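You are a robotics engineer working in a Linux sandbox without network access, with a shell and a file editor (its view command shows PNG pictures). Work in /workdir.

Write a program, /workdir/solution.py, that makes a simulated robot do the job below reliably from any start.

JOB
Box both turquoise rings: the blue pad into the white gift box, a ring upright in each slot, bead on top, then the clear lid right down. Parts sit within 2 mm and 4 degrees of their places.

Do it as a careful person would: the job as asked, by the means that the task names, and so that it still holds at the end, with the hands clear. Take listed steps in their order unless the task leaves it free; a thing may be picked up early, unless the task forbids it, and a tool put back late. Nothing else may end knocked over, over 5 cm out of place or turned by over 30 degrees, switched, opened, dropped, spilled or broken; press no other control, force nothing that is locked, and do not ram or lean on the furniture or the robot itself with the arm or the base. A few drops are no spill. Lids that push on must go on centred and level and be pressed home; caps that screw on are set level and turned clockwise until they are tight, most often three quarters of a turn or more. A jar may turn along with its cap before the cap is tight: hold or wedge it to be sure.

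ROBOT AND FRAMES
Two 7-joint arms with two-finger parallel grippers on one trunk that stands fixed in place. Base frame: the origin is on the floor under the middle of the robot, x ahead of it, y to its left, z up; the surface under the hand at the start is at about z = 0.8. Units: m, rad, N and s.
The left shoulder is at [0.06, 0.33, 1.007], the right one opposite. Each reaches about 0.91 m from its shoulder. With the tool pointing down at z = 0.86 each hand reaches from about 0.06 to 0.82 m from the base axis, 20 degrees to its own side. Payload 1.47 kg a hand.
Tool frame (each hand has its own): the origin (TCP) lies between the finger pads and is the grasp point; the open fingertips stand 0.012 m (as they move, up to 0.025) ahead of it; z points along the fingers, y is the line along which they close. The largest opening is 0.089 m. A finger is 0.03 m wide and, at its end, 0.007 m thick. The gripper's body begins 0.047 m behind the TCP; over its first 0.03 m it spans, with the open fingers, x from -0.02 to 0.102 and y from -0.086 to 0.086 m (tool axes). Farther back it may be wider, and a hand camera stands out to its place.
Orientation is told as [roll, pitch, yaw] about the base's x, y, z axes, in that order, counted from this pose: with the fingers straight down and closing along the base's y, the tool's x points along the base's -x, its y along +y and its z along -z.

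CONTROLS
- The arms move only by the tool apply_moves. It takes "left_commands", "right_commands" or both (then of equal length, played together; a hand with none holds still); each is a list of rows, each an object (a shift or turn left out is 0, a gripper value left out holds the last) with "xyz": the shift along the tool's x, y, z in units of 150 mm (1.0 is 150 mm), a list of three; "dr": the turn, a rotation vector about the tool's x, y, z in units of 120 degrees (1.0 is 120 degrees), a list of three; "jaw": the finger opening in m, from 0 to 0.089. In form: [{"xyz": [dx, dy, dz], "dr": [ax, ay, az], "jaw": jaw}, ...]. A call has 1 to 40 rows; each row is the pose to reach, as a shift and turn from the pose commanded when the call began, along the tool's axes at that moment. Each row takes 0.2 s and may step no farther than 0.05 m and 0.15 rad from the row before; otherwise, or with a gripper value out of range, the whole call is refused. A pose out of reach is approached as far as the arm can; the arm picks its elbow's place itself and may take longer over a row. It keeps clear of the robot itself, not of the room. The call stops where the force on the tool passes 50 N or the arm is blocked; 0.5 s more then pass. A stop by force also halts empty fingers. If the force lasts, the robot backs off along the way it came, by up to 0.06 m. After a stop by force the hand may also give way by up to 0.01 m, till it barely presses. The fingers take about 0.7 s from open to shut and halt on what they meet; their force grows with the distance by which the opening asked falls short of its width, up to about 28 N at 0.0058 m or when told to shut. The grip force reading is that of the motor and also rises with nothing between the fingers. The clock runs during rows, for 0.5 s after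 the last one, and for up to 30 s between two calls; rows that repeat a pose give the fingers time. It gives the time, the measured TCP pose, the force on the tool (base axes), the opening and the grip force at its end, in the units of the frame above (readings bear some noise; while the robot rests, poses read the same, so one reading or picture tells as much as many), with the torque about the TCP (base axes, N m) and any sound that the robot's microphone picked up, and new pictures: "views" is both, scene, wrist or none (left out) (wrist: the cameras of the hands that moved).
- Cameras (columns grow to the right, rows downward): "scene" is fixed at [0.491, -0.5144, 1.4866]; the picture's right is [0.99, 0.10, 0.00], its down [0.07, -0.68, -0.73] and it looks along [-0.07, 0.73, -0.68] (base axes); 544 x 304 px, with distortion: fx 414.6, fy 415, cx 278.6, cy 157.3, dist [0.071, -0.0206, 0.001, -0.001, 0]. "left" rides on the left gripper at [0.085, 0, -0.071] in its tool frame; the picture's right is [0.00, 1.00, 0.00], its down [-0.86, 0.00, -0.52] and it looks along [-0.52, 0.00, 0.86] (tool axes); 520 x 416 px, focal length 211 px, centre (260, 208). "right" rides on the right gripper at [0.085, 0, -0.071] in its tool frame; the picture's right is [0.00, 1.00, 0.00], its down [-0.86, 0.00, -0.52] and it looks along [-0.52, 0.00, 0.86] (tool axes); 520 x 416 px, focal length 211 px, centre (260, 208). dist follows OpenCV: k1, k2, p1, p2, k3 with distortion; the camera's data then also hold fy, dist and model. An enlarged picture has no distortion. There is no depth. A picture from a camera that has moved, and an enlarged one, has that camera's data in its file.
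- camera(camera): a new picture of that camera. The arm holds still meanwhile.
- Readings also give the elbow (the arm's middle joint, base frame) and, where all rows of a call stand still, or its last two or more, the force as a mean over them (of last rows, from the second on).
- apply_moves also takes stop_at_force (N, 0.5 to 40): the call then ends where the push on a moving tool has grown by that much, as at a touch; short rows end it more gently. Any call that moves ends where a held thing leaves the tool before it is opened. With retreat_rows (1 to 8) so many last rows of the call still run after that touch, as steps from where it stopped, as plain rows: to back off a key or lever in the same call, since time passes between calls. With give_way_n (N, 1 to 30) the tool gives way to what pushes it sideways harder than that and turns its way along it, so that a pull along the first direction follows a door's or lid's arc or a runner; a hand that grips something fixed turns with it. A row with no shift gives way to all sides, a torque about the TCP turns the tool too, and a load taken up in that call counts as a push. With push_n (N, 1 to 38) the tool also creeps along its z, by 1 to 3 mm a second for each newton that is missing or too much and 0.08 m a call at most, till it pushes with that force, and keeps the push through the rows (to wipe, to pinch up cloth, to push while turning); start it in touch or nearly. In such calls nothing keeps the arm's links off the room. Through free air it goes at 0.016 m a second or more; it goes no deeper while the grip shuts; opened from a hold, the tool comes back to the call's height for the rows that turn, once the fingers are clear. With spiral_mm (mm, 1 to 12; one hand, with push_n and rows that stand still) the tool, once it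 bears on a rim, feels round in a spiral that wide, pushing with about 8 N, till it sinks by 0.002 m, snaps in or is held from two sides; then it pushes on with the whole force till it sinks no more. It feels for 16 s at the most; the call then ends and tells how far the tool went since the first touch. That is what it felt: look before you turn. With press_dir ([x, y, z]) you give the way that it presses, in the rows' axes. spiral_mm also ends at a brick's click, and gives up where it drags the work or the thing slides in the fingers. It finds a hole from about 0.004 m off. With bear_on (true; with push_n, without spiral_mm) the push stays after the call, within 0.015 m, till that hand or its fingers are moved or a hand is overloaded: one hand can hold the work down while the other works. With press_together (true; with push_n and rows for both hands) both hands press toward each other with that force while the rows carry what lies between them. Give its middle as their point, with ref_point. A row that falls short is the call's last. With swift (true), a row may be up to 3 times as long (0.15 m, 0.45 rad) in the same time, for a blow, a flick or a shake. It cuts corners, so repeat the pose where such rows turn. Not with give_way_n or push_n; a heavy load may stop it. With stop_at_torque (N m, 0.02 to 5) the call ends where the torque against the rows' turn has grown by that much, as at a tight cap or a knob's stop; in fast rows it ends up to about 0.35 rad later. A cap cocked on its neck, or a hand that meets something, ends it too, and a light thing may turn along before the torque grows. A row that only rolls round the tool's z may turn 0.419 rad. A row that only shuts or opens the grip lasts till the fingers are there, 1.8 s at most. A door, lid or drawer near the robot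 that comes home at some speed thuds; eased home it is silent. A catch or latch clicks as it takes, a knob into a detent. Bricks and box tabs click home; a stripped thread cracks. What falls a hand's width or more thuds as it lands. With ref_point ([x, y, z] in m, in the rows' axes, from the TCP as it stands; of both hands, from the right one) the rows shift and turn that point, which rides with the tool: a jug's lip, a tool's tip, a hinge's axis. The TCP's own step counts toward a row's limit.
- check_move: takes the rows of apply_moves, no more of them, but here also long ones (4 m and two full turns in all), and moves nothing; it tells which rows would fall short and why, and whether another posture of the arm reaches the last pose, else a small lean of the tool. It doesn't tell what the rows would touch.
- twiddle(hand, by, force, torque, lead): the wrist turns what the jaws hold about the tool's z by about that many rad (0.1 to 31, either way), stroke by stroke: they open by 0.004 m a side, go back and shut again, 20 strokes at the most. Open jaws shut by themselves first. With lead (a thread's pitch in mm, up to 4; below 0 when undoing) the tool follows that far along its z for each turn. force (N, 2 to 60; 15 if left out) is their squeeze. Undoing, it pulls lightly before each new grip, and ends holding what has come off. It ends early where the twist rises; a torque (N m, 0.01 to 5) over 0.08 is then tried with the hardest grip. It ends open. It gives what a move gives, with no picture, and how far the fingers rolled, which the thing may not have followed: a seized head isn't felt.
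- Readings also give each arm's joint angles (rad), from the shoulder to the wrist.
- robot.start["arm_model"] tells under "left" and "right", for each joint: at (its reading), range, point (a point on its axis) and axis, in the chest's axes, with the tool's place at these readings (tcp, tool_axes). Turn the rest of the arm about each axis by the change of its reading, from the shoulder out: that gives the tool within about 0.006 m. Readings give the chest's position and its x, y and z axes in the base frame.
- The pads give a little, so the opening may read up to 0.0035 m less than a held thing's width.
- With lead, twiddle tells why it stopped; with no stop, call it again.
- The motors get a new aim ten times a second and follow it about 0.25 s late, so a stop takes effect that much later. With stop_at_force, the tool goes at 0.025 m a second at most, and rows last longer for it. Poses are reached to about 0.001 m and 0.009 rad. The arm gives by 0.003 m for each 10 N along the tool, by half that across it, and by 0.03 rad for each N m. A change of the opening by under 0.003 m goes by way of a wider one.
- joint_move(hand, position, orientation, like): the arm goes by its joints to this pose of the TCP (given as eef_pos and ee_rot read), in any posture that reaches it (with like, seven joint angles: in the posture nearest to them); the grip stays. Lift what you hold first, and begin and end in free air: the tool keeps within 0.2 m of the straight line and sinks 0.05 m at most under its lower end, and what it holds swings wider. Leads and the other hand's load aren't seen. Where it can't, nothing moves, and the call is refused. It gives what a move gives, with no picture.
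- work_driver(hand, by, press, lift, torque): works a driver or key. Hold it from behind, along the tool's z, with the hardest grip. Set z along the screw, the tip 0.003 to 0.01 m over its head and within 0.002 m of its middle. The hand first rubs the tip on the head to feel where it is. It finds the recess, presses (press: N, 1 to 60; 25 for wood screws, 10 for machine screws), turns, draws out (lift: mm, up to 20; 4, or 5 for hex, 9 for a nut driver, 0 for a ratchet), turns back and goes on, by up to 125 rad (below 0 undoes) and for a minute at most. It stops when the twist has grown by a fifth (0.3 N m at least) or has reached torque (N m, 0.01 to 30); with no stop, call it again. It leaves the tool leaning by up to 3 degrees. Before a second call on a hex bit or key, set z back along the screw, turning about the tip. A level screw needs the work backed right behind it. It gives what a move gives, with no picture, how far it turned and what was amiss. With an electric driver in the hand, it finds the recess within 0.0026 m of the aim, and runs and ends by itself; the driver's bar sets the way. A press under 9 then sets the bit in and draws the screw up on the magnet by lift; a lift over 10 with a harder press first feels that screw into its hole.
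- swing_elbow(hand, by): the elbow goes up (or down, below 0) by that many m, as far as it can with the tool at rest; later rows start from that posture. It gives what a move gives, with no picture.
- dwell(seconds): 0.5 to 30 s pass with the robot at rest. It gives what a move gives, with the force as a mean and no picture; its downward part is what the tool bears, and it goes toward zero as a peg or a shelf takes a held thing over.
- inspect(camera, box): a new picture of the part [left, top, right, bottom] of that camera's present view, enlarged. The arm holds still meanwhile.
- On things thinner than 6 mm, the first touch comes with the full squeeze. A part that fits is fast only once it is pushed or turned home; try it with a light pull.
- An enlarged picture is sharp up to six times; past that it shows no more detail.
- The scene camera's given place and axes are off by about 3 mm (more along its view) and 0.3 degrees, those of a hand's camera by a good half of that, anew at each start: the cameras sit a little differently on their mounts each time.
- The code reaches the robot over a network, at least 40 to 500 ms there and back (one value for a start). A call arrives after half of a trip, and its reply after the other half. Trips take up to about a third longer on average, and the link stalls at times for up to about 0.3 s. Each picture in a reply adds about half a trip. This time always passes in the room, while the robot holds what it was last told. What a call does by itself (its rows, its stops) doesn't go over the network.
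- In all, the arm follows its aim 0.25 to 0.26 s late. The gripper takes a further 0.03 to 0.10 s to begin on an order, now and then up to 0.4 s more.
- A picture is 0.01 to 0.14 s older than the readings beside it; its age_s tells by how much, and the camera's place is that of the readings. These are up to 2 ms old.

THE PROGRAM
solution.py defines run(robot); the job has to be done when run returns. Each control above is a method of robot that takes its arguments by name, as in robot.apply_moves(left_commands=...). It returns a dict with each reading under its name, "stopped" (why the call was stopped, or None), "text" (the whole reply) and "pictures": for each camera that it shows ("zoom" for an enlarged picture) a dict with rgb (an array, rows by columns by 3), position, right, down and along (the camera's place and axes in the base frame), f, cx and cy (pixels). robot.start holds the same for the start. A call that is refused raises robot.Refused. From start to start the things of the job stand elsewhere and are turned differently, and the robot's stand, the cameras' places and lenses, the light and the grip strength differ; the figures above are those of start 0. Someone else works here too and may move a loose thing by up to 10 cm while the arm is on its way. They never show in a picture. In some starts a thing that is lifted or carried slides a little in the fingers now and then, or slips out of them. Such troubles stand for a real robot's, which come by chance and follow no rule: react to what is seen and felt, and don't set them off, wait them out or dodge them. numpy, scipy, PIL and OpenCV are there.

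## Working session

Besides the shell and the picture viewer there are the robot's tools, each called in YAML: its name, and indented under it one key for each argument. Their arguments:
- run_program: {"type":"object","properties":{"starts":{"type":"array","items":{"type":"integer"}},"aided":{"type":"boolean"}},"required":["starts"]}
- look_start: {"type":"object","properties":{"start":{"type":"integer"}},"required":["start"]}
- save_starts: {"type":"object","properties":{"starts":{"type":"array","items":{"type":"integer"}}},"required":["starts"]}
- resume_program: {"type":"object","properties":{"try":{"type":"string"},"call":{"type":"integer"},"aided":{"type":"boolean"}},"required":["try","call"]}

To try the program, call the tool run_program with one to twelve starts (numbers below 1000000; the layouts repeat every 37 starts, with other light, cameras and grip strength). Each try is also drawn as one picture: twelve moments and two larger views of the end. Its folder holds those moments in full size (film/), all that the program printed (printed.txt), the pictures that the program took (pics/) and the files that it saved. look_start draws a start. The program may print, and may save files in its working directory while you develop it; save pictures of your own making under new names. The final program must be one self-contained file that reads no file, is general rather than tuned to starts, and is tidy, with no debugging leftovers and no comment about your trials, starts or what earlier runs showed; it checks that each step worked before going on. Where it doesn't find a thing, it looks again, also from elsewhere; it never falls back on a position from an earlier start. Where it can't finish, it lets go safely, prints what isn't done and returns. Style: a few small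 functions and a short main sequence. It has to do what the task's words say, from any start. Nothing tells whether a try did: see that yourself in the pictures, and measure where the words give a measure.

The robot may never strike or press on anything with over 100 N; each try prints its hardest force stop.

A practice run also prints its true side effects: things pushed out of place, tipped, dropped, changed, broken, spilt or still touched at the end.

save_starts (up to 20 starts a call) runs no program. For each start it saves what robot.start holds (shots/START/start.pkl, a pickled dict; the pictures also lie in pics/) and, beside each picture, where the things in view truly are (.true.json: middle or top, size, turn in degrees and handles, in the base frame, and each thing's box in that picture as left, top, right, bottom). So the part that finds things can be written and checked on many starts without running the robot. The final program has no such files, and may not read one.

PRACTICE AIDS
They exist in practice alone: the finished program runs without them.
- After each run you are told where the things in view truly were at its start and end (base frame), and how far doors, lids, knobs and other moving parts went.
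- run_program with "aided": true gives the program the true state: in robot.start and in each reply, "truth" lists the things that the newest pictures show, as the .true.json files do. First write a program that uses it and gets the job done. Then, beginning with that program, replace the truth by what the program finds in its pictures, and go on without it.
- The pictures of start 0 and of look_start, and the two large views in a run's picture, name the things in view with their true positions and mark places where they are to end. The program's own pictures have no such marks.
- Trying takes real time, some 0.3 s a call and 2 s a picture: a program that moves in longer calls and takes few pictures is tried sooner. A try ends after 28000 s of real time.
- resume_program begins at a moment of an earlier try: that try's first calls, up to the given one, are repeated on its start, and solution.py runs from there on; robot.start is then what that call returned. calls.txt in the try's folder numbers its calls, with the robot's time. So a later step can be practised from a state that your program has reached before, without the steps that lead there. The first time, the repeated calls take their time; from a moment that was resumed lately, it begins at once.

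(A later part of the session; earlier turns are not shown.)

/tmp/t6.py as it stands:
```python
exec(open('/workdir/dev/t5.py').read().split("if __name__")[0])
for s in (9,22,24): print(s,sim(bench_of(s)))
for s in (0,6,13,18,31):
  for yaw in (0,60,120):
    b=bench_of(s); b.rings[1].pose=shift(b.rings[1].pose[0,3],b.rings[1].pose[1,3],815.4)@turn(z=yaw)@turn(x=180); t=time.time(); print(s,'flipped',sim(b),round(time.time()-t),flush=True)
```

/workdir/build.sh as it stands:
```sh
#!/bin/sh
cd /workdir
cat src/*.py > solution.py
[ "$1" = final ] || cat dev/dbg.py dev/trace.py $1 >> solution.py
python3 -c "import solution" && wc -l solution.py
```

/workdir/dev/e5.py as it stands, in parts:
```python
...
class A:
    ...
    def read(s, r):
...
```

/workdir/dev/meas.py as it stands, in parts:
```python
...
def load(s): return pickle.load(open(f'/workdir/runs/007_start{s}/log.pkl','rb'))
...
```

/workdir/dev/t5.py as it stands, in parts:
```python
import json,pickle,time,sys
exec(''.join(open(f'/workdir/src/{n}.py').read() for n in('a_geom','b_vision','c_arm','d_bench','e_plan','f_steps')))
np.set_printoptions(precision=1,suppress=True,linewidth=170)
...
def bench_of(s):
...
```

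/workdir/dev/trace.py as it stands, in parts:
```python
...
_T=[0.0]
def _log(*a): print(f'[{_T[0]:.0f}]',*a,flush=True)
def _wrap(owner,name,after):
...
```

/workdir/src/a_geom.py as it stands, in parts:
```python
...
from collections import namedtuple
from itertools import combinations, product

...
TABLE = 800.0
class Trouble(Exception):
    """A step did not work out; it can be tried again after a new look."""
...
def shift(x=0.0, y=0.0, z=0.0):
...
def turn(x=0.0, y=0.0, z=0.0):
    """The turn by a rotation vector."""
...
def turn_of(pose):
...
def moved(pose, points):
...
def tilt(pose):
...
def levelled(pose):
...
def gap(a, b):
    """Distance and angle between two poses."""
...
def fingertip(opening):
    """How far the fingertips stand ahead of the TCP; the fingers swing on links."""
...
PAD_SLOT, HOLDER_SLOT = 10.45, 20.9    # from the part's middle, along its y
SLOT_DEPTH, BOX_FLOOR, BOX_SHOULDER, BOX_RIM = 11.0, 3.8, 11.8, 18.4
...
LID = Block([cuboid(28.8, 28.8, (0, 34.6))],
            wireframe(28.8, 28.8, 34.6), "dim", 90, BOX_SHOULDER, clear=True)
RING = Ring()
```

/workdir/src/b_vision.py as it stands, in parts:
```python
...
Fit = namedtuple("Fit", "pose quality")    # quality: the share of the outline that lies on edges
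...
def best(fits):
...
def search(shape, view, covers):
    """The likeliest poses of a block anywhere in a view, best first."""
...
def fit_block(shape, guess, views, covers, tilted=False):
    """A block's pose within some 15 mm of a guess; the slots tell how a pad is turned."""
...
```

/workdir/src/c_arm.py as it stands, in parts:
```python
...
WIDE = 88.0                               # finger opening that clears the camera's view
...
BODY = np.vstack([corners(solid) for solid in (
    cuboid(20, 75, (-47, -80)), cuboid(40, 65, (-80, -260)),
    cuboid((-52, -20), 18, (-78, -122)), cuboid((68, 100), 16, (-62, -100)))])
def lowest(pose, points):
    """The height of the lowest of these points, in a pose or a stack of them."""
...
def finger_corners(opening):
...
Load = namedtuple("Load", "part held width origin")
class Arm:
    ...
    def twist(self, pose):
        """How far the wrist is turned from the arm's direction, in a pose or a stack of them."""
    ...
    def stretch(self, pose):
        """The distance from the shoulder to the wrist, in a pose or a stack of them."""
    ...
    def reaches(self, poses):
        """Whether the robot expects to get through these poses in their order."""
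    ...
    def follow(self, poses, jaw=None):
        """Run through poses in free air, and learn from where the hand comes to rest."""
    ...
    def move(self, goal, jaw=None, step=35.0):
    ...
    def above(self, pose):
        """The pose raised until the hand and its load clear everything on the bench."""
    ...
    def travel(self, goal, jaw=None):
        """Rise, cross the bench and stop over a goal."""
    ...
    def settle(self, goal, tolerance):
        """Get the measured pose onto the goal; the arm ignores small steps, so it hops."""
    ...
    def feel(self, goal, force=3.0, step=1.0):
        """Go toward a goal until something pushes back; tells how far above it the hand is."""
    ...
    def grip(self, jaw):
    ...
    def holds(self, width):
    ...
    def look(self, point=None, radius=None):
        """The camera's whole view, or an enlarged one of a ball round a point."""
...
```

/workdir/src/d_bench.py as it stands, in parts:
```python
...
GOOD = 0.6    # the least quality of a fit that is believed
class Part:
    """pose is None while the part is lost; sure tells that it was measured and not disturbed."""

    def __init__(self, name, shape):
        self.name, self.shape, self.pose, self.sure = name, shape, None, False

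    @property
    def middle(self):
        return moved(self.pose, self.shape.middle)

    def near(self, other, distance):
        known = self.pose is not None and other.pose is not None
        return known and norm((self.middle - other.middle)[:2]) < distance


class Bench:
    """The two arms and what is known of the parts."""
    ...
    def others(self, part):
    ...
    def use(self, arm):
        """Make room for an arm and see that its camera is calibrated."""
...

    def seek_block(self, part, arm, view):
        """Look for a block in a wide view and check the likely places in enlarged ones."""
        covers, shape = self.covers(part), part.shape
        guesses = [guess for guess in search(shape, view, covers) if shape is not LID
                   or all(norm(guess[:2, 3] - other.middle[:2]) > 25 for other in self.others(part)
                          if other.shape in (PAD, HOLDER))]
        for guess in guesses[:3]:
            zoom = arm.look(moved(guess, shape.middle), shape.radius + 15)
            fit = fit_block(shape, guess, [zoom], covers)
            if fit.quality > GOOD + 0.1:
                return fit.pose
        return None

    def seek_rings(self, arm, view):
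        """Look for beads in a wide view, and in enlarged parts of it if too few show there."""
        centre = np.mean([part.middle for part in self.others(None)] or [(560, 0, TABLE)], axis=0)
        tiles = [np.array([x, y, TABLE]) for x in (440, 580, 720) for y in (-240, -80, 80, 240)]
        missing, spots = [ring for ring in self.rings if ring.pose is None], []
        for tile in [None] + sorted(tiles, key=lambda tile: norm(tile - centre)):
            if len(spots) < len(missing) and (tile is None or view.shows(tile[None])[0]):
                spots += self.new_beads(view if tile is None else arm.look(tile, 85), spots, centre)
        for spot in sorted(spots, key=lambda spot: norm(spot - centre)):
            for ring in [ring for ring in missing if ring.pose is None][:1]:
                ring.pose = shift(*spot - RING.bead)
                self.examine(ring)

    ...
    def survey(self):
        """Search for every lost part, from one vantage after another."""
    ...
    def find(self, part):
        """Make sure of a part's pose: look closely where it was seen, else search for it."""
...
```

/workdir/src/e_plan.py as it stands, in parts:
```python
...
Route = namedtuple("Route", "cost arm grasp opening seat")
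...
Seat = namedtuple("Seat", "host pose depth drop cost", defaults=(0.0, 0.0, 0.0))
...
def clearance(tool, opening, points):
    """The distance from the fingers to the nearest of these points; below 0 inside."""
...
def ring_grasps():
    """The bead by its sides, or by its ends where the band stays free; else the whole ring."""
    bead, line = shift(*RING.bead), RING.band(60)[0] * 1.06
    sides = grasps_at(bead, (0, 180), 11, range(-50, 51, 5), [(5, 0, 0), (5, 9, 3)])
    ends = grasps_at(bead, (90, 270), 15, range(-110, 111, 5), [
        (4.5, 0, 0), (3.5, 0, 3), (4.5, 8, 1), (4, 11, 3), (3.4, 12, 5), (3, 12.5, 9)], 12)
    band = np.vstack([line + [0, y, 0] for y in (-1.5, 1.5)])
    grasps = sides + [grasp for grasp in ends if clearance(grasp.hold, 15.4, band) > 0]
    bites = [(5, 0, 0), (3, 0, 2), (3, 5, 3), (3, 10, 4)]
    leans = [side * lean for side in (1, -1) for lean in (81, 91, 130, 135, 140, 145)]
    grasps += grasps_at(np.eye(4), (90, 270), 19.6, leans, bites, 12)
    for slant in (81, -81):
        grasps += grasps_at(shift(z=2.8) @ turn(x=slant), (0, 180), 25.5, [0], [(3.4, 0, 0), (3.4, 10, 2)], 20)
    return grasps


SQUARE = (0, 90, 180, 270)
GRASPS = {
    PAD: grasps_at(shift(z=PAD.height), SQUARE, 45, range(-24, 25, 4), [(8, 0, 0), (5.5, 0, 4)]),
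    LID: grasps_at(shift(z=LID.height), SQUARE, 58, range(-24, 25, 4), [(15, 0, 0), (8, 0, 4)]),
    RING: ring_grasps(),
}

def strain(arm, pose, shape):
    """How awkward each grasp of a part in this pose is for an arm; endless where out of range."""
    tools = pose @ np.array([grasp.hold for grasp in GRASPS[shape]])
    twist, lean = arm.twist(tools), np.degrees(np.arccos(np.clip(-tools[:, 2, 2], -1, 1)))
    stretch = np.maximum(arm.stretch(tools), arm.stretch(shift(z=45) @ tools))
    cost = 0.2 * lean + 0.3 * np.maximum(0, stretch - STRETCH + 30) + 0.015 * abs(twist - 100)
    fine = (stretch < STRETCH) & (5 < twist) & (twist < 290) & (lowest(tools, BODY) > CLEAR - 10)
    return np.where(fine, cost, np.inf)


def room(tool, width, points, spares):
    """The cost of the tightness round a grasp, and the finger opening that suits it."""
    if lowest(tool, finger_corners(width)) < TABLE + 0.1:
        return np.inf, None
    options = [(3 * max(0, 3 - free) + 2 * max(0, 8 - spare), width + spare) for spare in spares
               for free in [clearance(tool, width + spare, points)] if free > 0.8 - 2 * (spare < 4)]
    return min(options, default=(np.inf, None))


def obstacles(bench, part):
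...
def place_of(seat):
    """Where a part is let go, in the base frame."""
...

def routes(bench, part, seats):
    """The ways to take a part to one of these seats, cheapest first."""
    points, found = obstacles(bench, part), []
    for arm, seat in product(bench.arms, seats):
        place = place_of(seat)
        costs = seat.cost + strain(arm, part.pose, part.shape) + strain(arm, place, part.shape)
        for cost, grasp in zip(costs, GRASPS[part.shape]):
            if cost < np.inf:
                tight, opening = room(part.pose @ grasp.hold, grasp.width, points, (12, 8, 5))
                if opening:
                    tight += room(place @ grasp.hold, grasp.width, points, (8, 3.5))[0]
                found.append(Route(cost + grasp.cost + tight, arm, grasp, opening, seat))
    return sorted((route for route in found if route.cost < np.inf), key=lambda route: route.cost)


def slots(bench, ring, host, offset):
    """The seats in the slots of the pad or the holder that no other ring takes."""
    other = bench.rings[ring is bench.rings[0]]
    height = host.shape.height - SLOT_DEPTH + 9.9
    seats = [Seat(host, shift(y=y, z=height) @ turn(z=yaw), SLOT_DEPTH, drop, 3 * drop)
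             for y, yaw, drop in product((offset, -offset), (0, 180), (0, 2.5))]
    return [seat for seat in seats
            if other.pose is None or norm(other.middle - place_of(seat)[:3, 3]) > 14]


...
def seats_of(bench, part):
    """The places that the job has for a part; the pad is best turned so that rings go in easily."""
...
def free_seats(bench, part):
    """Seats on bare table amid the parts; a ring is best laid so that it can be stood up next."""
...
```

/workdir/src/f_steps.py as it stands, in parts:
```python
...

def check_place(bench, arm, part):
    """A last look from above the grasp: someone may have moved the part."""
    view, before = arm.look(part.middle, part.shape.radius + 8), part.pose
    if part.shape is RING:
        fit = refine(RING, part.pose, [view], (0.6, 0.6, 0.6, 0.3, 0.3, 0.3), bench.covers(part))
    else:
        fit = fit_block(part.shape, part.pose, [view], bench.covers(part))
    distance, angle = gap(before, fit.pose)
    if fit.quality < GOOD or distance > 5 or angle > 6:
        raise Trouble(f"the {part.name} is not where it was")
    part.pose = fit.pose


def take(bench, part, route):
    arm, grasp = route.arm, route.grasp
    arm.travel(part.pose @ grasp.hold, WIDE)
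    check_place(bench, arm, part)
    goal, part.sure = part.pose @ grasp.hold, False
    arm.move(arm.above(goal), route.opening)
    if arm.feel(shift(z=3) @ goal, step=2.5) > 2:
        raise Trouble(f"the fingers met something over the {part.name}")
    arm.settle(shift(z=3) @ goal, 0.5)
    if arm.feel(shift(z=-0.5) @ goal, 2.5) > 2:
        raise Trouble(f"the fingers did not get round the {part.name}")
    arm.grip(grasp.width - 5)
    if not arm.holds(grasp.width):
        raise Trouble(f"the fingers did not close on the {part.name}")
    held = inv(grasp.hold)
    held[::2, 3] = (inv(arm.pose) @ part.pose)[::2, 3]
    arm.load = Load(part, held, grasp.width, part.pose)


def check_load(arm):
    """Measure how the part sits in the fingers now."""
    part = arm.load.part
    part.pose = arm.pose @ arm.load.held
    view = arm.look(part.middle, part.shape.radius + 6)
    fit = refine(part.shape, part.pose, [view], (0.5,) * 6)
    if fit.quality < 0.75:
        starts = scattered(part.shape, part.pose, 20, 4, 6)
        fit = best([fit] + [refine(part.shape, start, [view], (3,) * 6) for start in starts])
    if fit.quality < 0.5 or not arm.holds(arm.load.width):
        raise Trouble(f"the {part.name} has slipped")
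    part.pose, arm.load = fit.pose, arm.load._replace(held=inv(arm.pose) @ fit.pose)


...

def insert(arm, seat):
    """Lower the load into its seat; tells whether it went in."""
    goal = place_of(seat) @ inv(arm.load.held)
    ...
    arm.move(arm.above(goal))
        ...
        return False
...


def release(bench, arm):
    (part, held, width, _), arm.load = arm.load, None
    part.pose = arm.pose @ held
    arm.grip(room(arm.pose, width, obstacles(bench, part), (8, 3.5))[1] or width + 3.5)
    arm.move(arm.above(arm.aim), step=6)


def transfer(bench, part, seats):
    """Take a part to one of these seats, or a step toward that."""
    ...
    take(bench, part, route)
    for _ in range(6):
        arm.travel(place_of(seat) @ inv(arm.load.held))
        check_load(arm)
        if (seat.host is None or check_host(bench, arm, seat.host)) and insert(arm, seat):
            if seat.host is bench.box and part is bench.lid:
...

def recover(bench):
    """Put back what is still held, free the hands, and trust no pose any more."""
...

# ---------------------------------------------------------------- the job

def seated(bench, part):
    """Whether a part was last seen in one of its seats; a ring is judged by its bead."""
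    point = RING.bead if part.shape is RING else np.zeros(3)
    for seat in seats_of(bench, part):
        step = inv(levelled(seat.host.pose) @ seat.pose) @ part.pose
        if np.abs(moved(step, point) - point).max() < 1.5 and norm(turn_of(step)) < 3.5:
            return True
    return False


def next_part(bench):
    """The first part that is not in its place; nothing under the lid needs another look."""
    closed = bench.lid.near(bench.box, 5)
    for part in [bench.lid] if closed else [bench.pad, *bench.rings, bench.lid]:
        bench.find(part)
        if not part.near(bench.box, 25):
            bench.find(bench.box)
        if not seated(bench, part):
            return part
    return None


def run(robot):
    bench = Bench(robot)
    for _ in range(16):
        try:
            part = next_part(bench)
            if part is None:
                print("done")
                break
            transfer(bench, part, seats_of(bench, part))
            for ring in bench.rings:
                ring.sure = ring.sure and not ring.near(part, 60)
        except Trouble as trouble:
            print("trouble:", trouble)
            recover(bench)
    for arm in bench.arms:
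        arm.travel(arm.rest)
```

View /workdir/view/a.png

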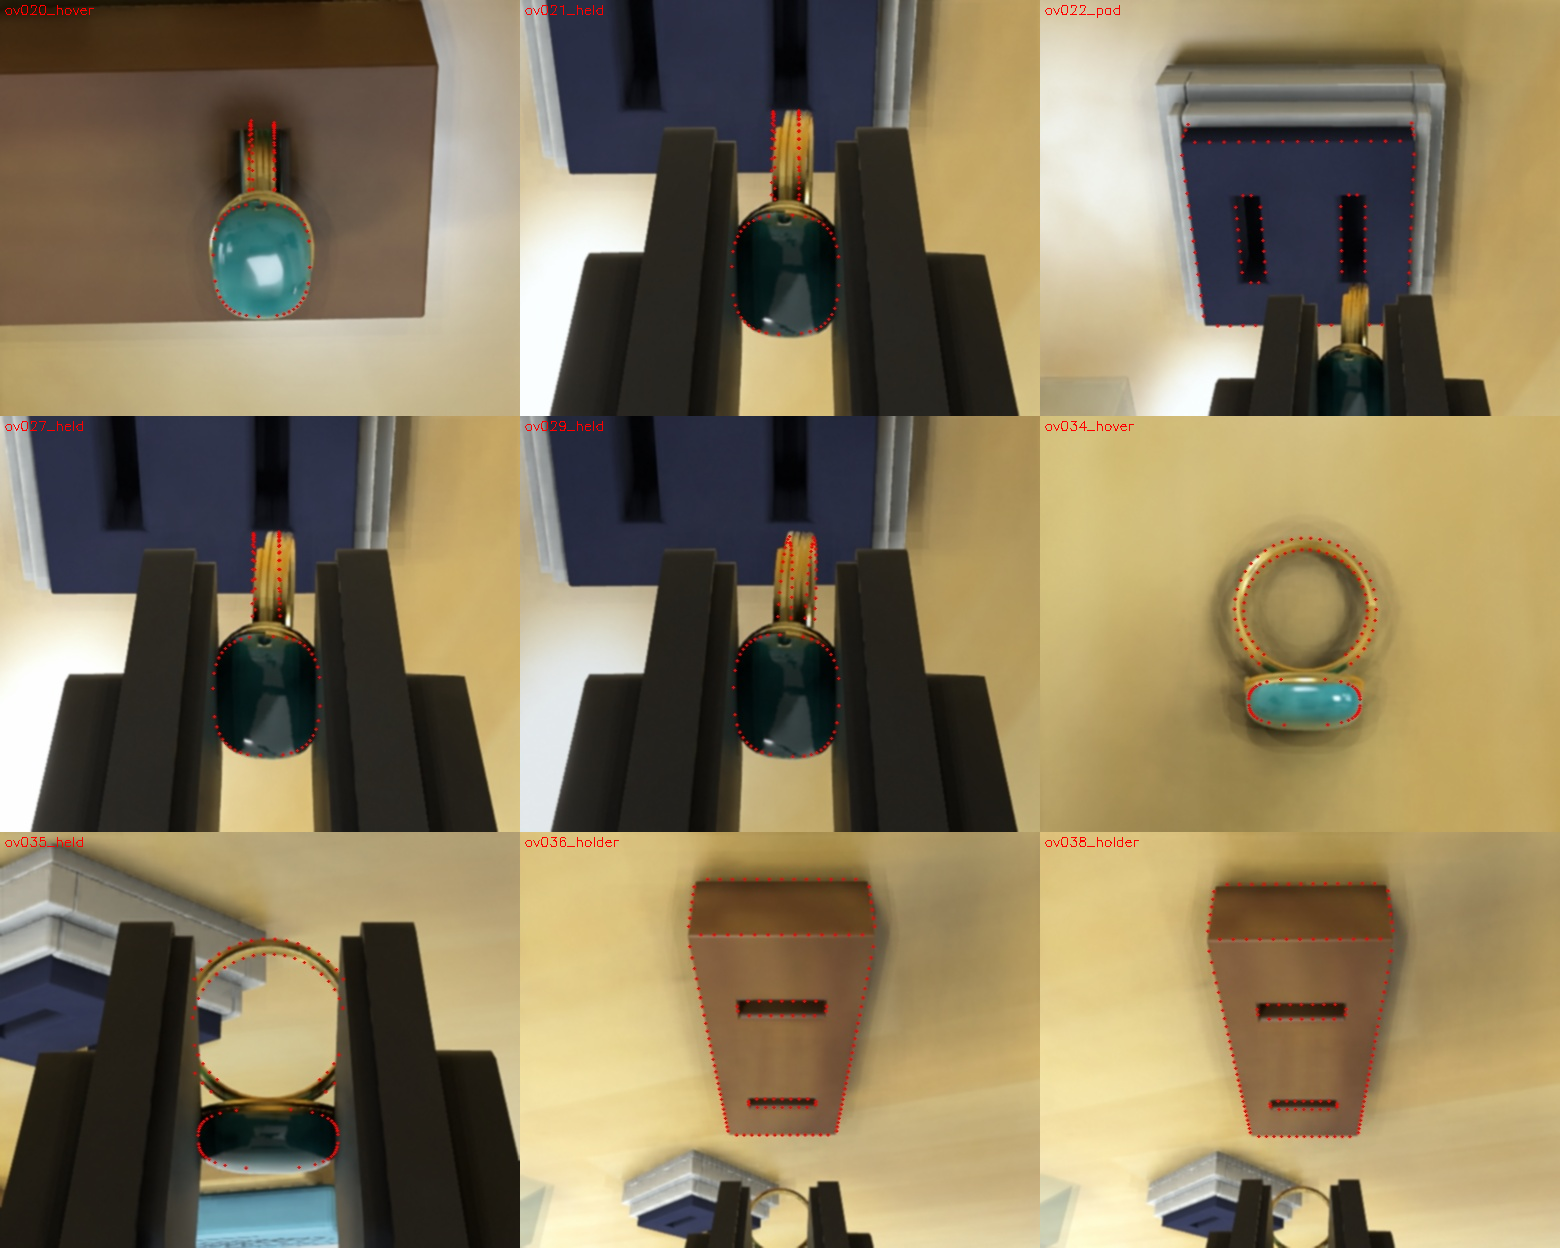

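```bash
cd /workdir && grep -e trouble -e STOP -e ROUTE -e 'SEATED' -e Error runs/014_start9/printed.txt | sed -n '14,70p' | cut -c1-150 | grep -v 'SEATED pad'; python3 --version
```

```text
[784] ROUTE first ring right to pad cost 2.5 w 11 gc 0.0 open 19 ['(tw86 ln10 st539)', '(tw84 ln0 st490)'] 10.3s
trouble: the first ring would not go into its place
[982] NOT SEATED first ring [-10.37   0.31  -4.4 ] [ -7.9  -51.35   4.86]
trouble: no way to take hold of the first ring
[1015] NOT SEATED first ring [-10.04   0.54  -4.17] [  1.   -52.69  -5.07]
trouble: no way to take hold of the first ring
[1045] NOT SEATED first ring [-10.21   0.61  -4.4 ] [  0.68 -54.32  -4.76]
trouble: no way to take hold of the first ring
[1076] NOT SEATED first ring [-10.41   0.6   -4.29] [  1.52 -52.87  -5.38]
trouble: no way to take hold of the first ring
[1107] NOT SEATED first ring [-10.1    0.8   -4.12] [  1.7  -52.45  -6.42]
trouble: no way to take hold of the first ring
[1138] NOT SEATED first ring [-9.76  0.23 -3.79] [  0.98 -52.76  -4.46]
[1138] ROUTE first ring right to pad cost 46.9 w 11 gc 3.0 open 19 ['(tw88 ln27 st513)', '(tw87 ln24 st489)'] 2.5s
[1186] SEATED first ring [-0.63  0.19  0.06] [ 0.   -0.    0.84]
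[1229] ROUTE second ring left to ring holder cost 63.0 w 15 gc 17 open 23 ['(tw138 ln51 st403)', '(tw21 ln30 st396)'] 1.0s
trouble: the second ring would not go into its place
[1424] SEATED first ring [-1.25  0.65 -1.1 ] [-0.   -0.   -1.17]
[1467] ROUTE second ring left to ring holder cost 63.0 w 15 gc 17 open 23 ['(tw137 ln51 st406)', '(tw16 ln30 st385)'] 1.2s
trouble: the second ring would not go into its place
[1679] NOT SEATED first ring [-0.54  0.19  0.54] [ 0.01  0.   -3.82]
[1679] ROUTE first ring right to pad cost 0.4 w 11 gc 0.0 open 19 ['(tw88 ln0 st487)', '(tw84 ln0 st487)'] 10.5s
[1735] NOT SEATED first ring [-0.28  0.27  0.43] [3.72 3.13 1.85]
[1735] ROUTE first ring right to pad cost 1.5 w 11 gc 0.0 open 19 ['(tw82 ln4 st503)', '(tw83 ln0 st487)'] 11.3s
[1817] NOT SEATED first ring [-0.34  1.05  0.2 ] [ 0.  -0.  -4.6]
[1817] ROUTE first ring right to pad cost 0.4 w 11 gc 0.0 open 19 ['(tw89 ln0 st488)', '(tw84 ln0 st489)'] 12.7s
trouble: the first ring would not go into its place
Python 3.13.15
```

```bash
cd /workdir && python3 - <<'E'
def sub(f,a,b):
    s=open(f).read(); assert s.count(a)==1,(f,a,s.count(a)); open(f,'w').write(s.replace(a,b))
A,B,C,D,P,F=[f'src/{n}.py' for n in('a_geom','b_vision','c_arm','d_bench','e_plan','f_steps')]
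sub(A,'from itertools import combinations, product','from heapq import heapify, heappop, heappush\nfrom itertools import product')
sub(P,'range(-50, 51, 5), [(5, 0, 0), (5, 9, 3)])','''range(-50, 51, 5),
                      [(5, 0, 0), (3.5, 0, 3), (5, 9, 3), (3.5, 9, 6)])''')
sub(P,'(3, 12.5, 9)], 12)','(3, 12.5, 9)], 18)')
sub(P,'    if lowest(tool, finger_corners(width)) < TABLE + 0.1:','    if lowest(tool, finger_corners(width)) < TABLE + 0.1 or clearance(tool, width, points) < 0.8:')
sub(P,'(0, 180), (0, 2.5))]','(0, 180), (0, 2.5, 4.5))]')
s=open(P).read()
i,j=s.index('def routes'),s.index('def slots')
s=s[:i]+'''def routes(bench, part, seats):
    """The ways to take a part to one of these seats, cheapest first."""
    points, drafts = obstacles(bench, part), []
    for arm, seat in product(bench.arms, seats):
        costs = strain(arm, part.pose, part.shape) + strain(arm, place_of(seat), part.shape)
        drafts += [Route(cost + grasp.cost + seat.cost, arm, grasp, None, seat)
                   for cost, grasp in zip(costs, GRASPS[part.shape]) if cost < np.inf]
    queue = [(route.cost, number, route) for number, route in enumerate(drafts)]
    heapify(queue)
    while queue:
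        cost, number, route = heappop(queue)
        hold, width, _ = route.grasp
        if route.opening:
            yield route
            continue
        tight, opening = room(part.pose @ hold, width, points, (12, 8, 5))
        cost += tight + room(place_of(route.seat) @ hold, width, points, (8, 3.5))[0]
        if cost < np.inf:
            heappush(queue, (cost, number, route._replace(cost=cost, opening=opening)))


'''+s[j:]
open(P,'w').write(s)
sub(D,'''    """pose is None while the part is lost; sure tells that it was measured and not disturbed."""

    def __init__(self, name, shape):
        self.name, self.shape, self.pose, self.sure = name, shape, None, False
''','''    def __init__(self, name, shape):
        self.name, self.shape = name, shape
        self.pose = None       # None while it is lost
        self.sure = False      # measured from close by, and not disturbed since
        self.placed = False    # last seen in the place that the job has for it
''')
s=open(D).read()
i,j=s.index('    def seek_block'),s.index('    def seek_rings')
s=s[:i]+'''    def seek_block(self, part, arm, view):
        """Look for a block in a wide view and check the likely places in enlarged ones."""
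        covers, shape, fit = self.covers(part), part.shape, Fit(None, 0.0)
        guesses = search(shape, view, covers)
        if shape is LID and not all(ring.placed for ring in self.rings):
            blocks = [other.middle[:2] for other in self.others(part) if other.shape is not RING]
            guesses = [guess for guess in guesses
                       if all(norm(guess[:2, 3] - block) > 30 for block in blocks)]
        for guess in guesses[:4]:
            if fit.quality < 0.85:
                zoom = arm.look(moved(guess, shape.middle), shape.radius + 15)
                fit = best([fit, fit_block(shape, guess, [zoom], covers)])
        return fit.pose if fit.quality > GOOD + 0.1 else None

'''+s[j:]
open(D,'w').write(s)

s=open(F).read()
i,j=s.index('def take'),s.index('def check_load')
s=s[:i]+'''def centred(part, tool):
    """A part's pose in the tool frame after the fingers have shut; a standing ring tips."""
    held = inv(tool) @ part.pose
    if part.shape is RING and tilt(part.pose) < 20:
        bead, foot = moved(held, [RING.bead, (0, 0, -9.8)])
        swing = np.degrees(np.cross(bead - foot, (0, -bead[1], 0))) / norm(bead - foot) ** 2
        return shift(*foot) @ turn(*swing) @ shift(*-foot) @ held
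    return shift(y=-moved(held, part.shape.middle)[1]) @ held


def take(bench, part, route):
    arm, grasp = route.arm, route.grasp
    arm.travel(part.pose @ grasp.hold, WIDE)
    check_place(bench, arm, part)
    goal, part.sure, part.placed = part.pose @ grasp.hold, False, False
    arm.move(arm.above(goal), route.opening)
    if arm.feel(shift(z=4) @ goal, step=2.5) > 2 or arm.feel(goal, 2.5) > 2:
        raise Trouble(f"the fingers did not get round the {part.name}")
    arm.settle(goal, 0.4 if part.shape is RING else 0.8)
    arm.grip(grasp.width - 5)
    if not arm.holds(grasp.width):
        raise Trouble(f"the fingers did not close on the {part.name}")
    arm.load = Load(part, centred(part, arm.pose), grasp.width, part.pose)


'''+s[j:]
i,j=s.index('def insert'),s.index('def release')
s=s[:i]+'''def insert(arm, seat, aside=(0, 0)):
    """Lower the load into its seat, or a little aside of it; tells whether it went in."""
    goal, way_in = place_of(seat) @ shift(*aside) @ inv(arm.load.held), seat.depth - seat.drop
    rim = shift(z=way_in + 2) @ goal
    arm.move(arm.above(goal))
    if arm.feel(rim, step=2.5) > 2:
        return False
    arm.settle(rim, 0.35)
    return arm.feel(shift(z=-2) @ goal) - 2 < max(2, 0.4 * way_in)


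'''+s[j:]
i=s.index('# ---------------------------------------------------------------- the job')
s=s[:i]+'''# ---------------------------------------------------------------- the job

def seated(bench, part):
    """Whether a part was last seen in one of its seats; a ring is judged mainly by its bead."""
    point, angles = (RING.bead, (15, 7, 7)) if part.shape is RING else (np.zeros(3), 3.5)
    for seat in seats_of(bench, part):
        step = inv(levelled(seat.host.pose) @ seat.pose) @ part.pose
        if all(abs(moved(step, point) - point) < 1.5) and all(abs(turn_of(step)) < angles):
            return True
    return False


def check(bench, part):
    """Whether a part is in its place; it gets a close look unless that is beyond doubt."""
    if not (part.sure and part.placed):
        bench.find(part)
        if not part.near(bench.box, 25):
            bench.find(bench.box)
        part.placed = seated(bench, part)
    return part.placed


def advance(bench):
    """Do the next step of the job; tells whether all is done instead."""
    lid, contents = bench.lid, [bench.pad] + bench.rings
    if lid.pose is None:
        bench.survey()
    if lid.near(bench.box, 50):
        if check(bench, lid) and all(part.placed for part in contents):
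            return True
        if lid.near(bench.box, 50):
            transfer(bench, lid, free_seats(bench, lid))
            return False
    for part in contents + [lid]:
        if not check(bench, part):
            transfer(bench, part, seats_of(bench, part))
            return False
    return True


def run(robot):
    bench = Bench(robot)
    for _ in range(18):
        try:
            if advance(bench):
                print("done")
                break
        except Trouble as trouble:
            print("trouble:", trouble)
            recover(bench)
    for arm in bench.arms:
        arm.travel(arm.rest)
'''
open(F,'w').write(s)
sub(F,'''    for _ in range(6):
        arm.travel''','''    for aside in RING_TRIES if part.shape is RING else BLOCK_TRIES:
        arm.travel''')
sub(F,'and insert(arm, seat):','and insert(arm, seat, aside):')
sub(F,'''    part.pose = arm.pose @ held
    arm.grip(room''','''    part.pose = arm.pose @ held
    for ring in bench.rings:
        ring.sure = ring.sure and not ring.near(part, 60)
    arm.grip(room''')
sub(F,'''def check_place''','''# Where to aim, in the part's x and y, on one try after another when it meets the rim.
RING_TRIES = [(0, y) for y in (0, 1.2, -1.2, 0.5, -0.5, 2.3, -2.3, 1.5, -1.5)]
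BLOCK_TRIES = [(0, 0)] * 3 + list(product((0.6, -0.6), repeat=2))


def check_place''')
E
./build.sh && python3 dev/t5.py | cut -c1-170 | awk 'NR%3==1 || /tab|rin:|FAIL/'
```

```text
1302 solution.py
0 pad>box:lw45c1l0/0 fir>pad:lw11c0l0/0 sec>pad:lw11c16l0/0 lid>box:rw58c4l8/8 3s
3 pad>box:rw45c1l0/0 fir>pad:rw11c2l0/0 sec>pad:rw11c16l0/0 lid>box:rw58c0l0/0 3s
6 pad>box:lw45c7l8/8 fir>pad:lw11c7l10/10 sec>pad:lw11c20l10/10 lid>box:rw58c12l24/24 2s
9 pad>box:rw45c3l4/4 fir>tab:rw20c14l0/0 fir>tab:rw20c14l0/0 fir>tab:rw20c14l0/0 fir>tab:rw20c14l0/0 sec>pad:rw11c1l0/0 lid>box:rw58c1l0/0 5s
12 pad>box:rw45c5l8/8 fir>pad:rw11c1l0/0 sec>pad:rw11c18l5/5 lid>box:rw58c1l0/0 2s
15 pad>box:rw45c1l0/0 fir>pad:lw11c1l0/0 sec>pad:rw11c15l0/0 lid>box:rw58c1l0/0 2s
18 pad>box:lw45c11l8/8 fir>pad:lw11c8l10/10 sec>pad:lw11c23l15/15 lid>box:rw58c11l24/24 2s
21 pad>box:rw45c6l8/8 fir>pad:rw11c5l10/10 sec>pad:rw11c21l10/10 lid>box:lw58c5l8/8 2s
22 pad>box:lw45c3l4/4 fir>pad:lw11c3l5/5 sec>tab:lw20c16l0/0 sec>tab:lw20c14l0/0 sec>tab:lw20c14l0/0 sec>tab:lw20c14l0/0 lid>box:lw58c3l4/4 7s
24 pad>box:rw45c4l4/4 fir>pad:rw11c4l5/5 sec>tab:rw20c21l0/0 sec>tab:lw20c15l0/0 sec>tab:lw20c15l0/0 sec>tab:rw20c14l0/0 lid>box:rw58c4l4/4 11s
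27 pad>box:rw45c8l8/8 fir>pad:rw11c6l10/10 sec>pad:rw11c22l10/10 lid>box:rw58c6l12/12 3s
30 pad>box:rw45c6l4/4 fir>pad:rw11c5l5/5 sec>pad:rw11c20l10/10 lid>box:rw58c5l8/8 2s
33 pad>box:lw45c1l0/0 fir>pad:lw11c1l0/0 sec>pad:lw11c16l0/0 lid>box:lw58c3l4/4 3s
36 pad>box:lw45c1l0/0 fir>pad:lw11c1l0/0 sec>pad:lw11c16l0/0 lid>box:lw58c11l24/24 3s
```

```bash
cd /workdir && cat > /tmp/t7.py <<'E'
exec(open('/workdir/dev/t5.py').read().split("if __name__")[0])
b=bench_of(9); b.pad.pose=b.box.pose@shift(z=3.8); b.rings[1].pose=None
G=[g for g in GRASPS[RING] if g.width==15]
lying=shift(540,0,803.5)@turn(x=81)
pts=obstacles(b,b.rings[0])
for g in G:
    t=lying@g.hold
    lean=np.degrees(np.arctan2(-g.hold[1,2],-g.hold[2,2]))
    if not 20<lean<45 or lowest(t,finger_corners(15))<800.1 or lowest(t,BODY)<820: continue
    off=moved(inv(g.hold@shift(z=fingertip(15))),RING.bead)
    print(round(lean),off[::2],'pick body %.0f'%(lowest(t,BODY)-800),end=' ')
    for host,o in((b.pad,PAD_SLOT),(b.holder,HOLDER_SLOT)):
        S=slots(b,b.rings[0],host,o)[:6]
        print(host.name,np.array([clearance(place_of(s)@g.hold,15,pts) for s in S]),'body %.0f'%(lowest(place_of(S[0])@g.hold,BODY)-800),end=' ')
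    print()
E
python3 /tmp/t7.py
```

```text
40 [-12.   -3.4] pick body 52 pad [-2.4 -1.1  0.5 -3.2 -3.2 -2.8] body 27 ring holder [-3.  -3.  -2.2 -3.  -3.  -2.8] body 22 
40 [-12.5  -3. ] pick body 53 pad [-2.2 -0.7  0.9 -3.2 -3.2 -2.4] body 27 ring holder [-3.  -3.  -1.8 -3.  -3.  -3. ] body 22 
35 [-12.   -3.4] pick body 46 pad [-1.   1.1  2.7 -3.2 -2.3 -0.7] body 40 ring holder [-3.  -2.3 -1.2 -3.  -2.9 -1.2] body 34 
35 [-12.5  -3. ] pick body 47 pad [-0.6  1.5  3.1 -3.2 -2.3 -1.1] body 40 ring holder [-3.  -2.8 -1.7 -3.  -2.5 -0.8] body 34 
30 [-12.   -3.4] pick body 37 pad [ 0.4  2.6  4.3 -3.  -1.8 -0.5] body 52 ring holder [-3.  -1.9 -0.1 -3.  -0.8  0.3] body 46 
30 [-12.5  -3. ] pick body 38 pad [ 0.8  3.   4.7 -3.2 -1.8 -0.1] body 52 ring holder [-3.  -1.5  0.3 -2.6 -1.2 -0.2] body 46 
25 [-12.   -3.4] pick body 28 pad [ 1.8  4.1  5.9 -2.2  0.   1.8] body 64 ring holder [-1.9  0.3  2.1 -1.9 -0.5  1.3] body 58 
25 [-12.5  -3. ] pick body 29 pad [ 2.2  4.5  6.3 -1.8  0.4  1.8] body 64 ring holder [-1.5  0.7  2.5 -2.3 -0.1  1.7] body 58 
```

```bash
cd /workdir && python3 - <<'E'
def sub(f,a,b):
    s=open(f).read(); assert s.count(a)==1,(f,a,s.count(a)); open(f,'w').write(s.replace(a,b))
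A,B,C,D,P,F=[f'src/{n}.py' for n in('a_geom','b_vision','c_arm','d_bench','e_plan','f_steps')]
sub(P,'(0, 2.5, 4.5))]','(0, 2.5, 5.5))]')
sub(P,'''def routes(bench, part, seats):
    """The ways to take a part to one of these seats, cheapest first."""
    points, drafts = obstacles(bench, part), []
    for arm, seat in product(bench.arms, seats):
        costs = strain(arm, part.pose, part.shape) + strain(arm, place_of(seat), part.shape)
''','''def routes(bench, part, start, seats):
    """The ways to take a part from a pose to one of these seats, cheapest first."""
    points, drafts = obstacles(bench, part), []
    for arm, seat in product(bench.arms, seats):
        costs = strain(arm, start, part.shape) + strain(arm, place_of(seat), part.shape)
''')
sub(P,'room(part.pose @ hold, width','room(start @ hold, width')
sub(P,'''def strain(arm, pose, shape):
    """How awkward each grasp of a part in this pose is for an arm; endless where out of range."""
    tools = pose @ np.array([grasp.hold for grasp in GRASPS[shape]])
''','''HOLDS = {shape: np.array([grasp.hold for grasp in grasps]) for shape, grasps in GRASPS.items()}


def strain(arm, pose, shape):
    """How awkward each grasp of a part in this pose is for an arm; endless where out of range."""
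    tools = pose @ HOLDS[shape]
''')
sub(P,'}\n\n\nHOLDS','}\nHOLDS')
s=open(P).read()
i=s.index('def slots')
s=s[:i]+'''def slots(bench, ring, host, offset, cost=0.0):
    """The seats in the slots of the pad or the holder that no other ring takes."""
    other = bench.rings[ring is bench.rings[0]]
    height = host.shape.height - SLOT_DEPTH + 9.9
    seats = [Seat(host, shift(y=y, z=height) @ turn(z=yaw), SLOT_DEPTH, drop, cost + 3 * drop)
             for y, yaw, drop in product((offset, -offset), (0, 180), (0, 2.5, 5.5))]
    return [seat for seat in seats
            if other.pose is None or norm(other.middle - place_of(seat)[:3, 3]) > 14]


def seats_of(bench, part):
    """The places that the job has for a part; the pad is best turned so that rings go in easily."""
    box = bench.box
    if part.shape is RING:
        return slots(bench, part, bench.pad, PAD_SLOT)
    if part is bench.lid:
        return [Seat(box, shift(z=BOX_SHOULDER) @ turn(z=yaw), BOX_RIM - BOX_SHOULDER)
                for yaw in SQUARE]
    seats, extras = [], [grasp.cost for grasp in GRASPS[RING]]
    for yaw in SQUARE:
        ring = box.pose @ shift(z=22) @ turn(z=yaw)
        later = min(100, *((strain(arm, ring, RING) + extras).min() for arm in bench.arms))
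        seats.append(Seat(box, shift(z=BOX_FLOOR) @ turn(z=yaw), BOX_RIM - BOX_FLOOR, 7, 2 * later))
    return seats


def free_seats(bench, part, goals=()):
    """Seats on bare table amid the parts, best those with an easy way on to a goal."""
    points = obstacles(bench, None)
    x, y, _ = np.median([other.middle for other in bench.others(part)], axis=0)
    spots = np.array(list(product(np.arange(-60, 91, 15) + min(x, 580), np.arange(-120, 121, 15) + y)))
    rooms = np.array([norm(points[:, :2] - spot, axis=1).min() for spot in spots])
    fares = np.minimum(rooms, part.shape.radius + 35) - 0.1 * norm(spots - (540, 0), axis=1)
    spot, rests = shift(*spots[fares.argmax()], TABLE), [np.eye(4)]
    lying = part.shape is RING and tilt(part.pose) > 55
    if part.shape is RING:
        rests = [shift(z=3.5) @ turn(x=slant) for slant in (81, -81)] if lying else [shift(z=9.8)]
    seats = []
    for yaw, rest in product(range(0, 360, 30), rests):
        pose = spot @ turn(z=yaw) @ rest
        later = next((route.cost for route in routes(bench, part, pose, goals)), 200)
        seats.append(Seat(None, pose, cost=later))
        if lying:    # from the edge of its bead a ring lies down by itself
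            edge = shift(z=5.2) @ pose @ turn(x=24 * np.sign(pose[2, 1]))
            seats.append(Seat(None, edge, drop=2, cost=later + 20))
    return seats


def ways(bench, part, seats):
    """Routes to these seats, and after them to places where the part can be taken anew."""
    yield from routes(bench, part, part.pose, seats)
    holder = []
    if part.shape is RING and bench.holder.pose is not None:
        holder = [seat for seat in slots(bench, part, bench.holder, HOLDER_SLOT, 20)
                  if norm(part.middle - place_of(seat)[:3, 3]) > 14]
    yield from routes(bench, part, part.pose, holder)
    yield from routes(bench, part, part.pose, free_seats(bench, part, seats + holder))


def choose(bench, part, seats):
    """The first route that the arm can follow."""
    refused = []
    for route in ways(bench, part, seats):
        ends = [pose @ route.grasp.hold for pose in (part.pose, place_of(route.seat))]
        if any(arm is route.arm and all(gap(a, b)[1] < 4 and gap(a, b)[0] < 30 for a, b in zip(ends, poses))
               for arm, poses in refused):
            continue
        if bench.use(route.arm).reaches([shift(z=z) @ end for end in ends for z in (45, 0, 45)]):
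            return route
        refused.append((route.arm, ends))
    raise Trouble(f"no way to take hold of the {part.name}")
'''
open(P,'w').write(s)
E
sed -i 's/for yaw in (0,60,120)/for yaw in (0,70)/; s/(0,6,13,18,31)/(0,6,18,31)/' /tmp/t6.py; ./build.sh && python3 /tmp/t6.py
```

```text
1307 solution.py
9 pad>box:rw45c3l4/4 fir>rin:rw15c50l51/30 fir>pad:rw11c1l0/0 sec>pad:rw11c15l0/0 lid>box:rw58c1l0/0
22 pad>box:lw45c3l4/4 fir>pad:lw11c3l5/5 sec>tab:lw20c16l0/0 sec>rin:lw15c49l51/30 sec>pad:lw11c19l5/5 lid>box:lw58c3l4/4
24 pad>box:rw45c4l4/4 fir>pad:rw11c4l5/5 sec>tab:rw20c21l0/0 sec>rin:rw15c49l51/30 sec>pad:rw11c19l5/5 lid>box:rw58c4l4/4
0 flipped pad>box:lw45c1l0/0 fir>pad:lw11c0l0/0 sec>tab:rw20c29l50/25 sec>rin:rw15c50l51/30 sec>pad:lw11c15l0/0 lid>box:rw58c4l8/8 18
0 flipped pad>box:lw45c1l0/0 fir>pad:lw11c0l0/0 sec>tab:lw20c31l50/25 sec>rin:lw15c50l51/30 sec>pad:lw11c15l0/0 lid>box:rw58c4l8/8 22
6 flipped pad>box:lw45c7l8/8 fir>pad:lw11c7l10/10 sec>tab:lw20c29l50/25 sec>rin:lw15c50l51/30 sec>pad:lw11c20l10/10 lid>box:rw58c12l24/24 15
6 flipped pad>box:lw45c7l8/8 fir>pad:lw11c7l10/10 sec>tab:lw20c30l50/25 sec>rin:lw15c50l51/30 sec>pad:lw11c20l10/10 lid>box:rw58c12l24/24 15
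18 flipped pad>box:lw45c11l8/8 fir>pad:lw11c8l10/10 sec>tab:rw20c29l50/25 sec>rin:rw15c50l51/30 sec>pad:lw11c25l15/15 lid>box:rw58c11l24/24 16
18 flipped pad>box:lw45c11l8/8 fir>pad:lw11c8l10/10 sec>tab:lw20c31l50/25 sec>rin:lw15c50l51/30 sec>pad:lw11c25l15/15 lid>box:rw58c11l24/24 17
31 flipped pad>box:rw45c13l16/16 fir>pad:rw11c12l10/10 sec>tab:rw20c29l50/25 sec>rin:rw15c50l51/30 sec>pad:rw15c29l15/15 lid>box:rw58c7l12/12 21
31 flipped pad>box:rw45c13l16/16 fir>pad:rw11c12l10/10 sec>tab:lw20c31l50/25 sec>rin:lw15c50l51/30 sec>pad:rw15c29l15/15 lid>box:rw58c7l12/12 18
```

```bash
cd /workdir && cat > /tmp/t7.py <<'E'
exec(open('/workdir/dev/t5.py').read().split("if __name__")[0])
b=bench_of(9); b.pad.pose=b.box.pose@shift(z=3.8); r=b.rings[0]; print(r.pose)
pts=obstacles(b,r)
for a in b.arms:
  st=strain(a,r.pose,RING)
  for k,g in enumerate(GRASPS[RING]):
    if g.width==15 and st[k]<np.inf and room(r.pose@g.hold,15,pts,(12,8,5))[1] and g.hold[2,2]<-.8:
      for s in seats_of(b,r)[1::3]:
        t=place_of(s)@g.hold
        print(a.side,k,round(st[k]),'tw %.0f st %.0f body %.0f'%(a.twist(t),a.stretch(t),lowest(t,BODY)-800),room(t,15,pts,(8,3.5)),round(clearance(t,15,pts),1))
E
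python3 /tmp/t7.py | head -30
```

```text
[[   1.     0.    -0.1  424.2]
 [  -0.1    0.2   -1.  -157. ]
 [   0.     1.     0.2  803.5]
 [   0.     0.     0.     1. ]]
right 570 9 tw 175 st 665 body 42 (np.float64(5.666980297211424), 23) 1.1
right 570 9 tw -5 st 333 body 42 (inf, None) -2.3
right 570 9 tw 175 st 644 body 42 (inf, None) -2.3
right 570 9 tw -5 st 312 body 42 (np.float64(5.666980297211595), 23) 1.1
right 572 9 tw 175 st 666 body 42 (np.float64(4.466980297211492), 23) 1.5
right 572 9 tw -5 st 332 body 42 (inf, None) -2.3
right 572 9 tw 175 st 645 body 42 (inf, None) -2.3
right 572 9 tw -5 st 311 body 42 (np.float64(4.466980297211322), 23) 1.5
right 580 10 tw 175 st 644 body 54 (np.float64(1.0525730321613338), 23) 2.6
right 580 10 tw -5 st 349 body 54 (inf, None) -1.8
right 580 10 tw 175 st 623 body 54 (inf, None) -1.8
right 580 10 tw -5 st 328 body 54 (np.float64(1.0525730321611633), 23) 2.6
right 582 10 tw 175 st 644 body 54 (0, 23) 3.0
right 582 10 tw -5 st 348 body 54 (inf, None) -1.8
right 582 10 tw 175 st 624 body 54 (inf, None) -1.8
right 582 10 tw -5 st 327 body 54 (0, 23) 3.0
```

```bash
cd /workdir && python3 - <<'E'
T='/workdir/dev/trace.py'; s=open(T).read()
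s=s.replace("def _log(*a): print(f'[{_T[0]:.0f}]',*a,flush=True)","""import builtins as _b
def _log(*a):
    with open('trace.txt','a') as f: _b.print(f'[{_T[0]:.0f}]',*a,file=f)
def print(*a): _b.print(f'[{_T[0]:.0f}]',*a); _log(*a)""")
open(T,'w').write(s)
E
cat > dev/sum.sh <<'E'
#!/bin/sh
# short story of runs
for d in "$@"; do echo "== $d"; grep -e trouble -e STOP -e ROUTE -e 'NOT SEATED' -e done -e ' stop$' -e unreach $d/trace.txt | sed -e "s/ F \[.*//; s/'//g; s/ [0-9.]*s$//" | cut -c1-140; done
E
chmod +x dev/sum.sh; ./build.sh
```

```text
1310 solution.py
```

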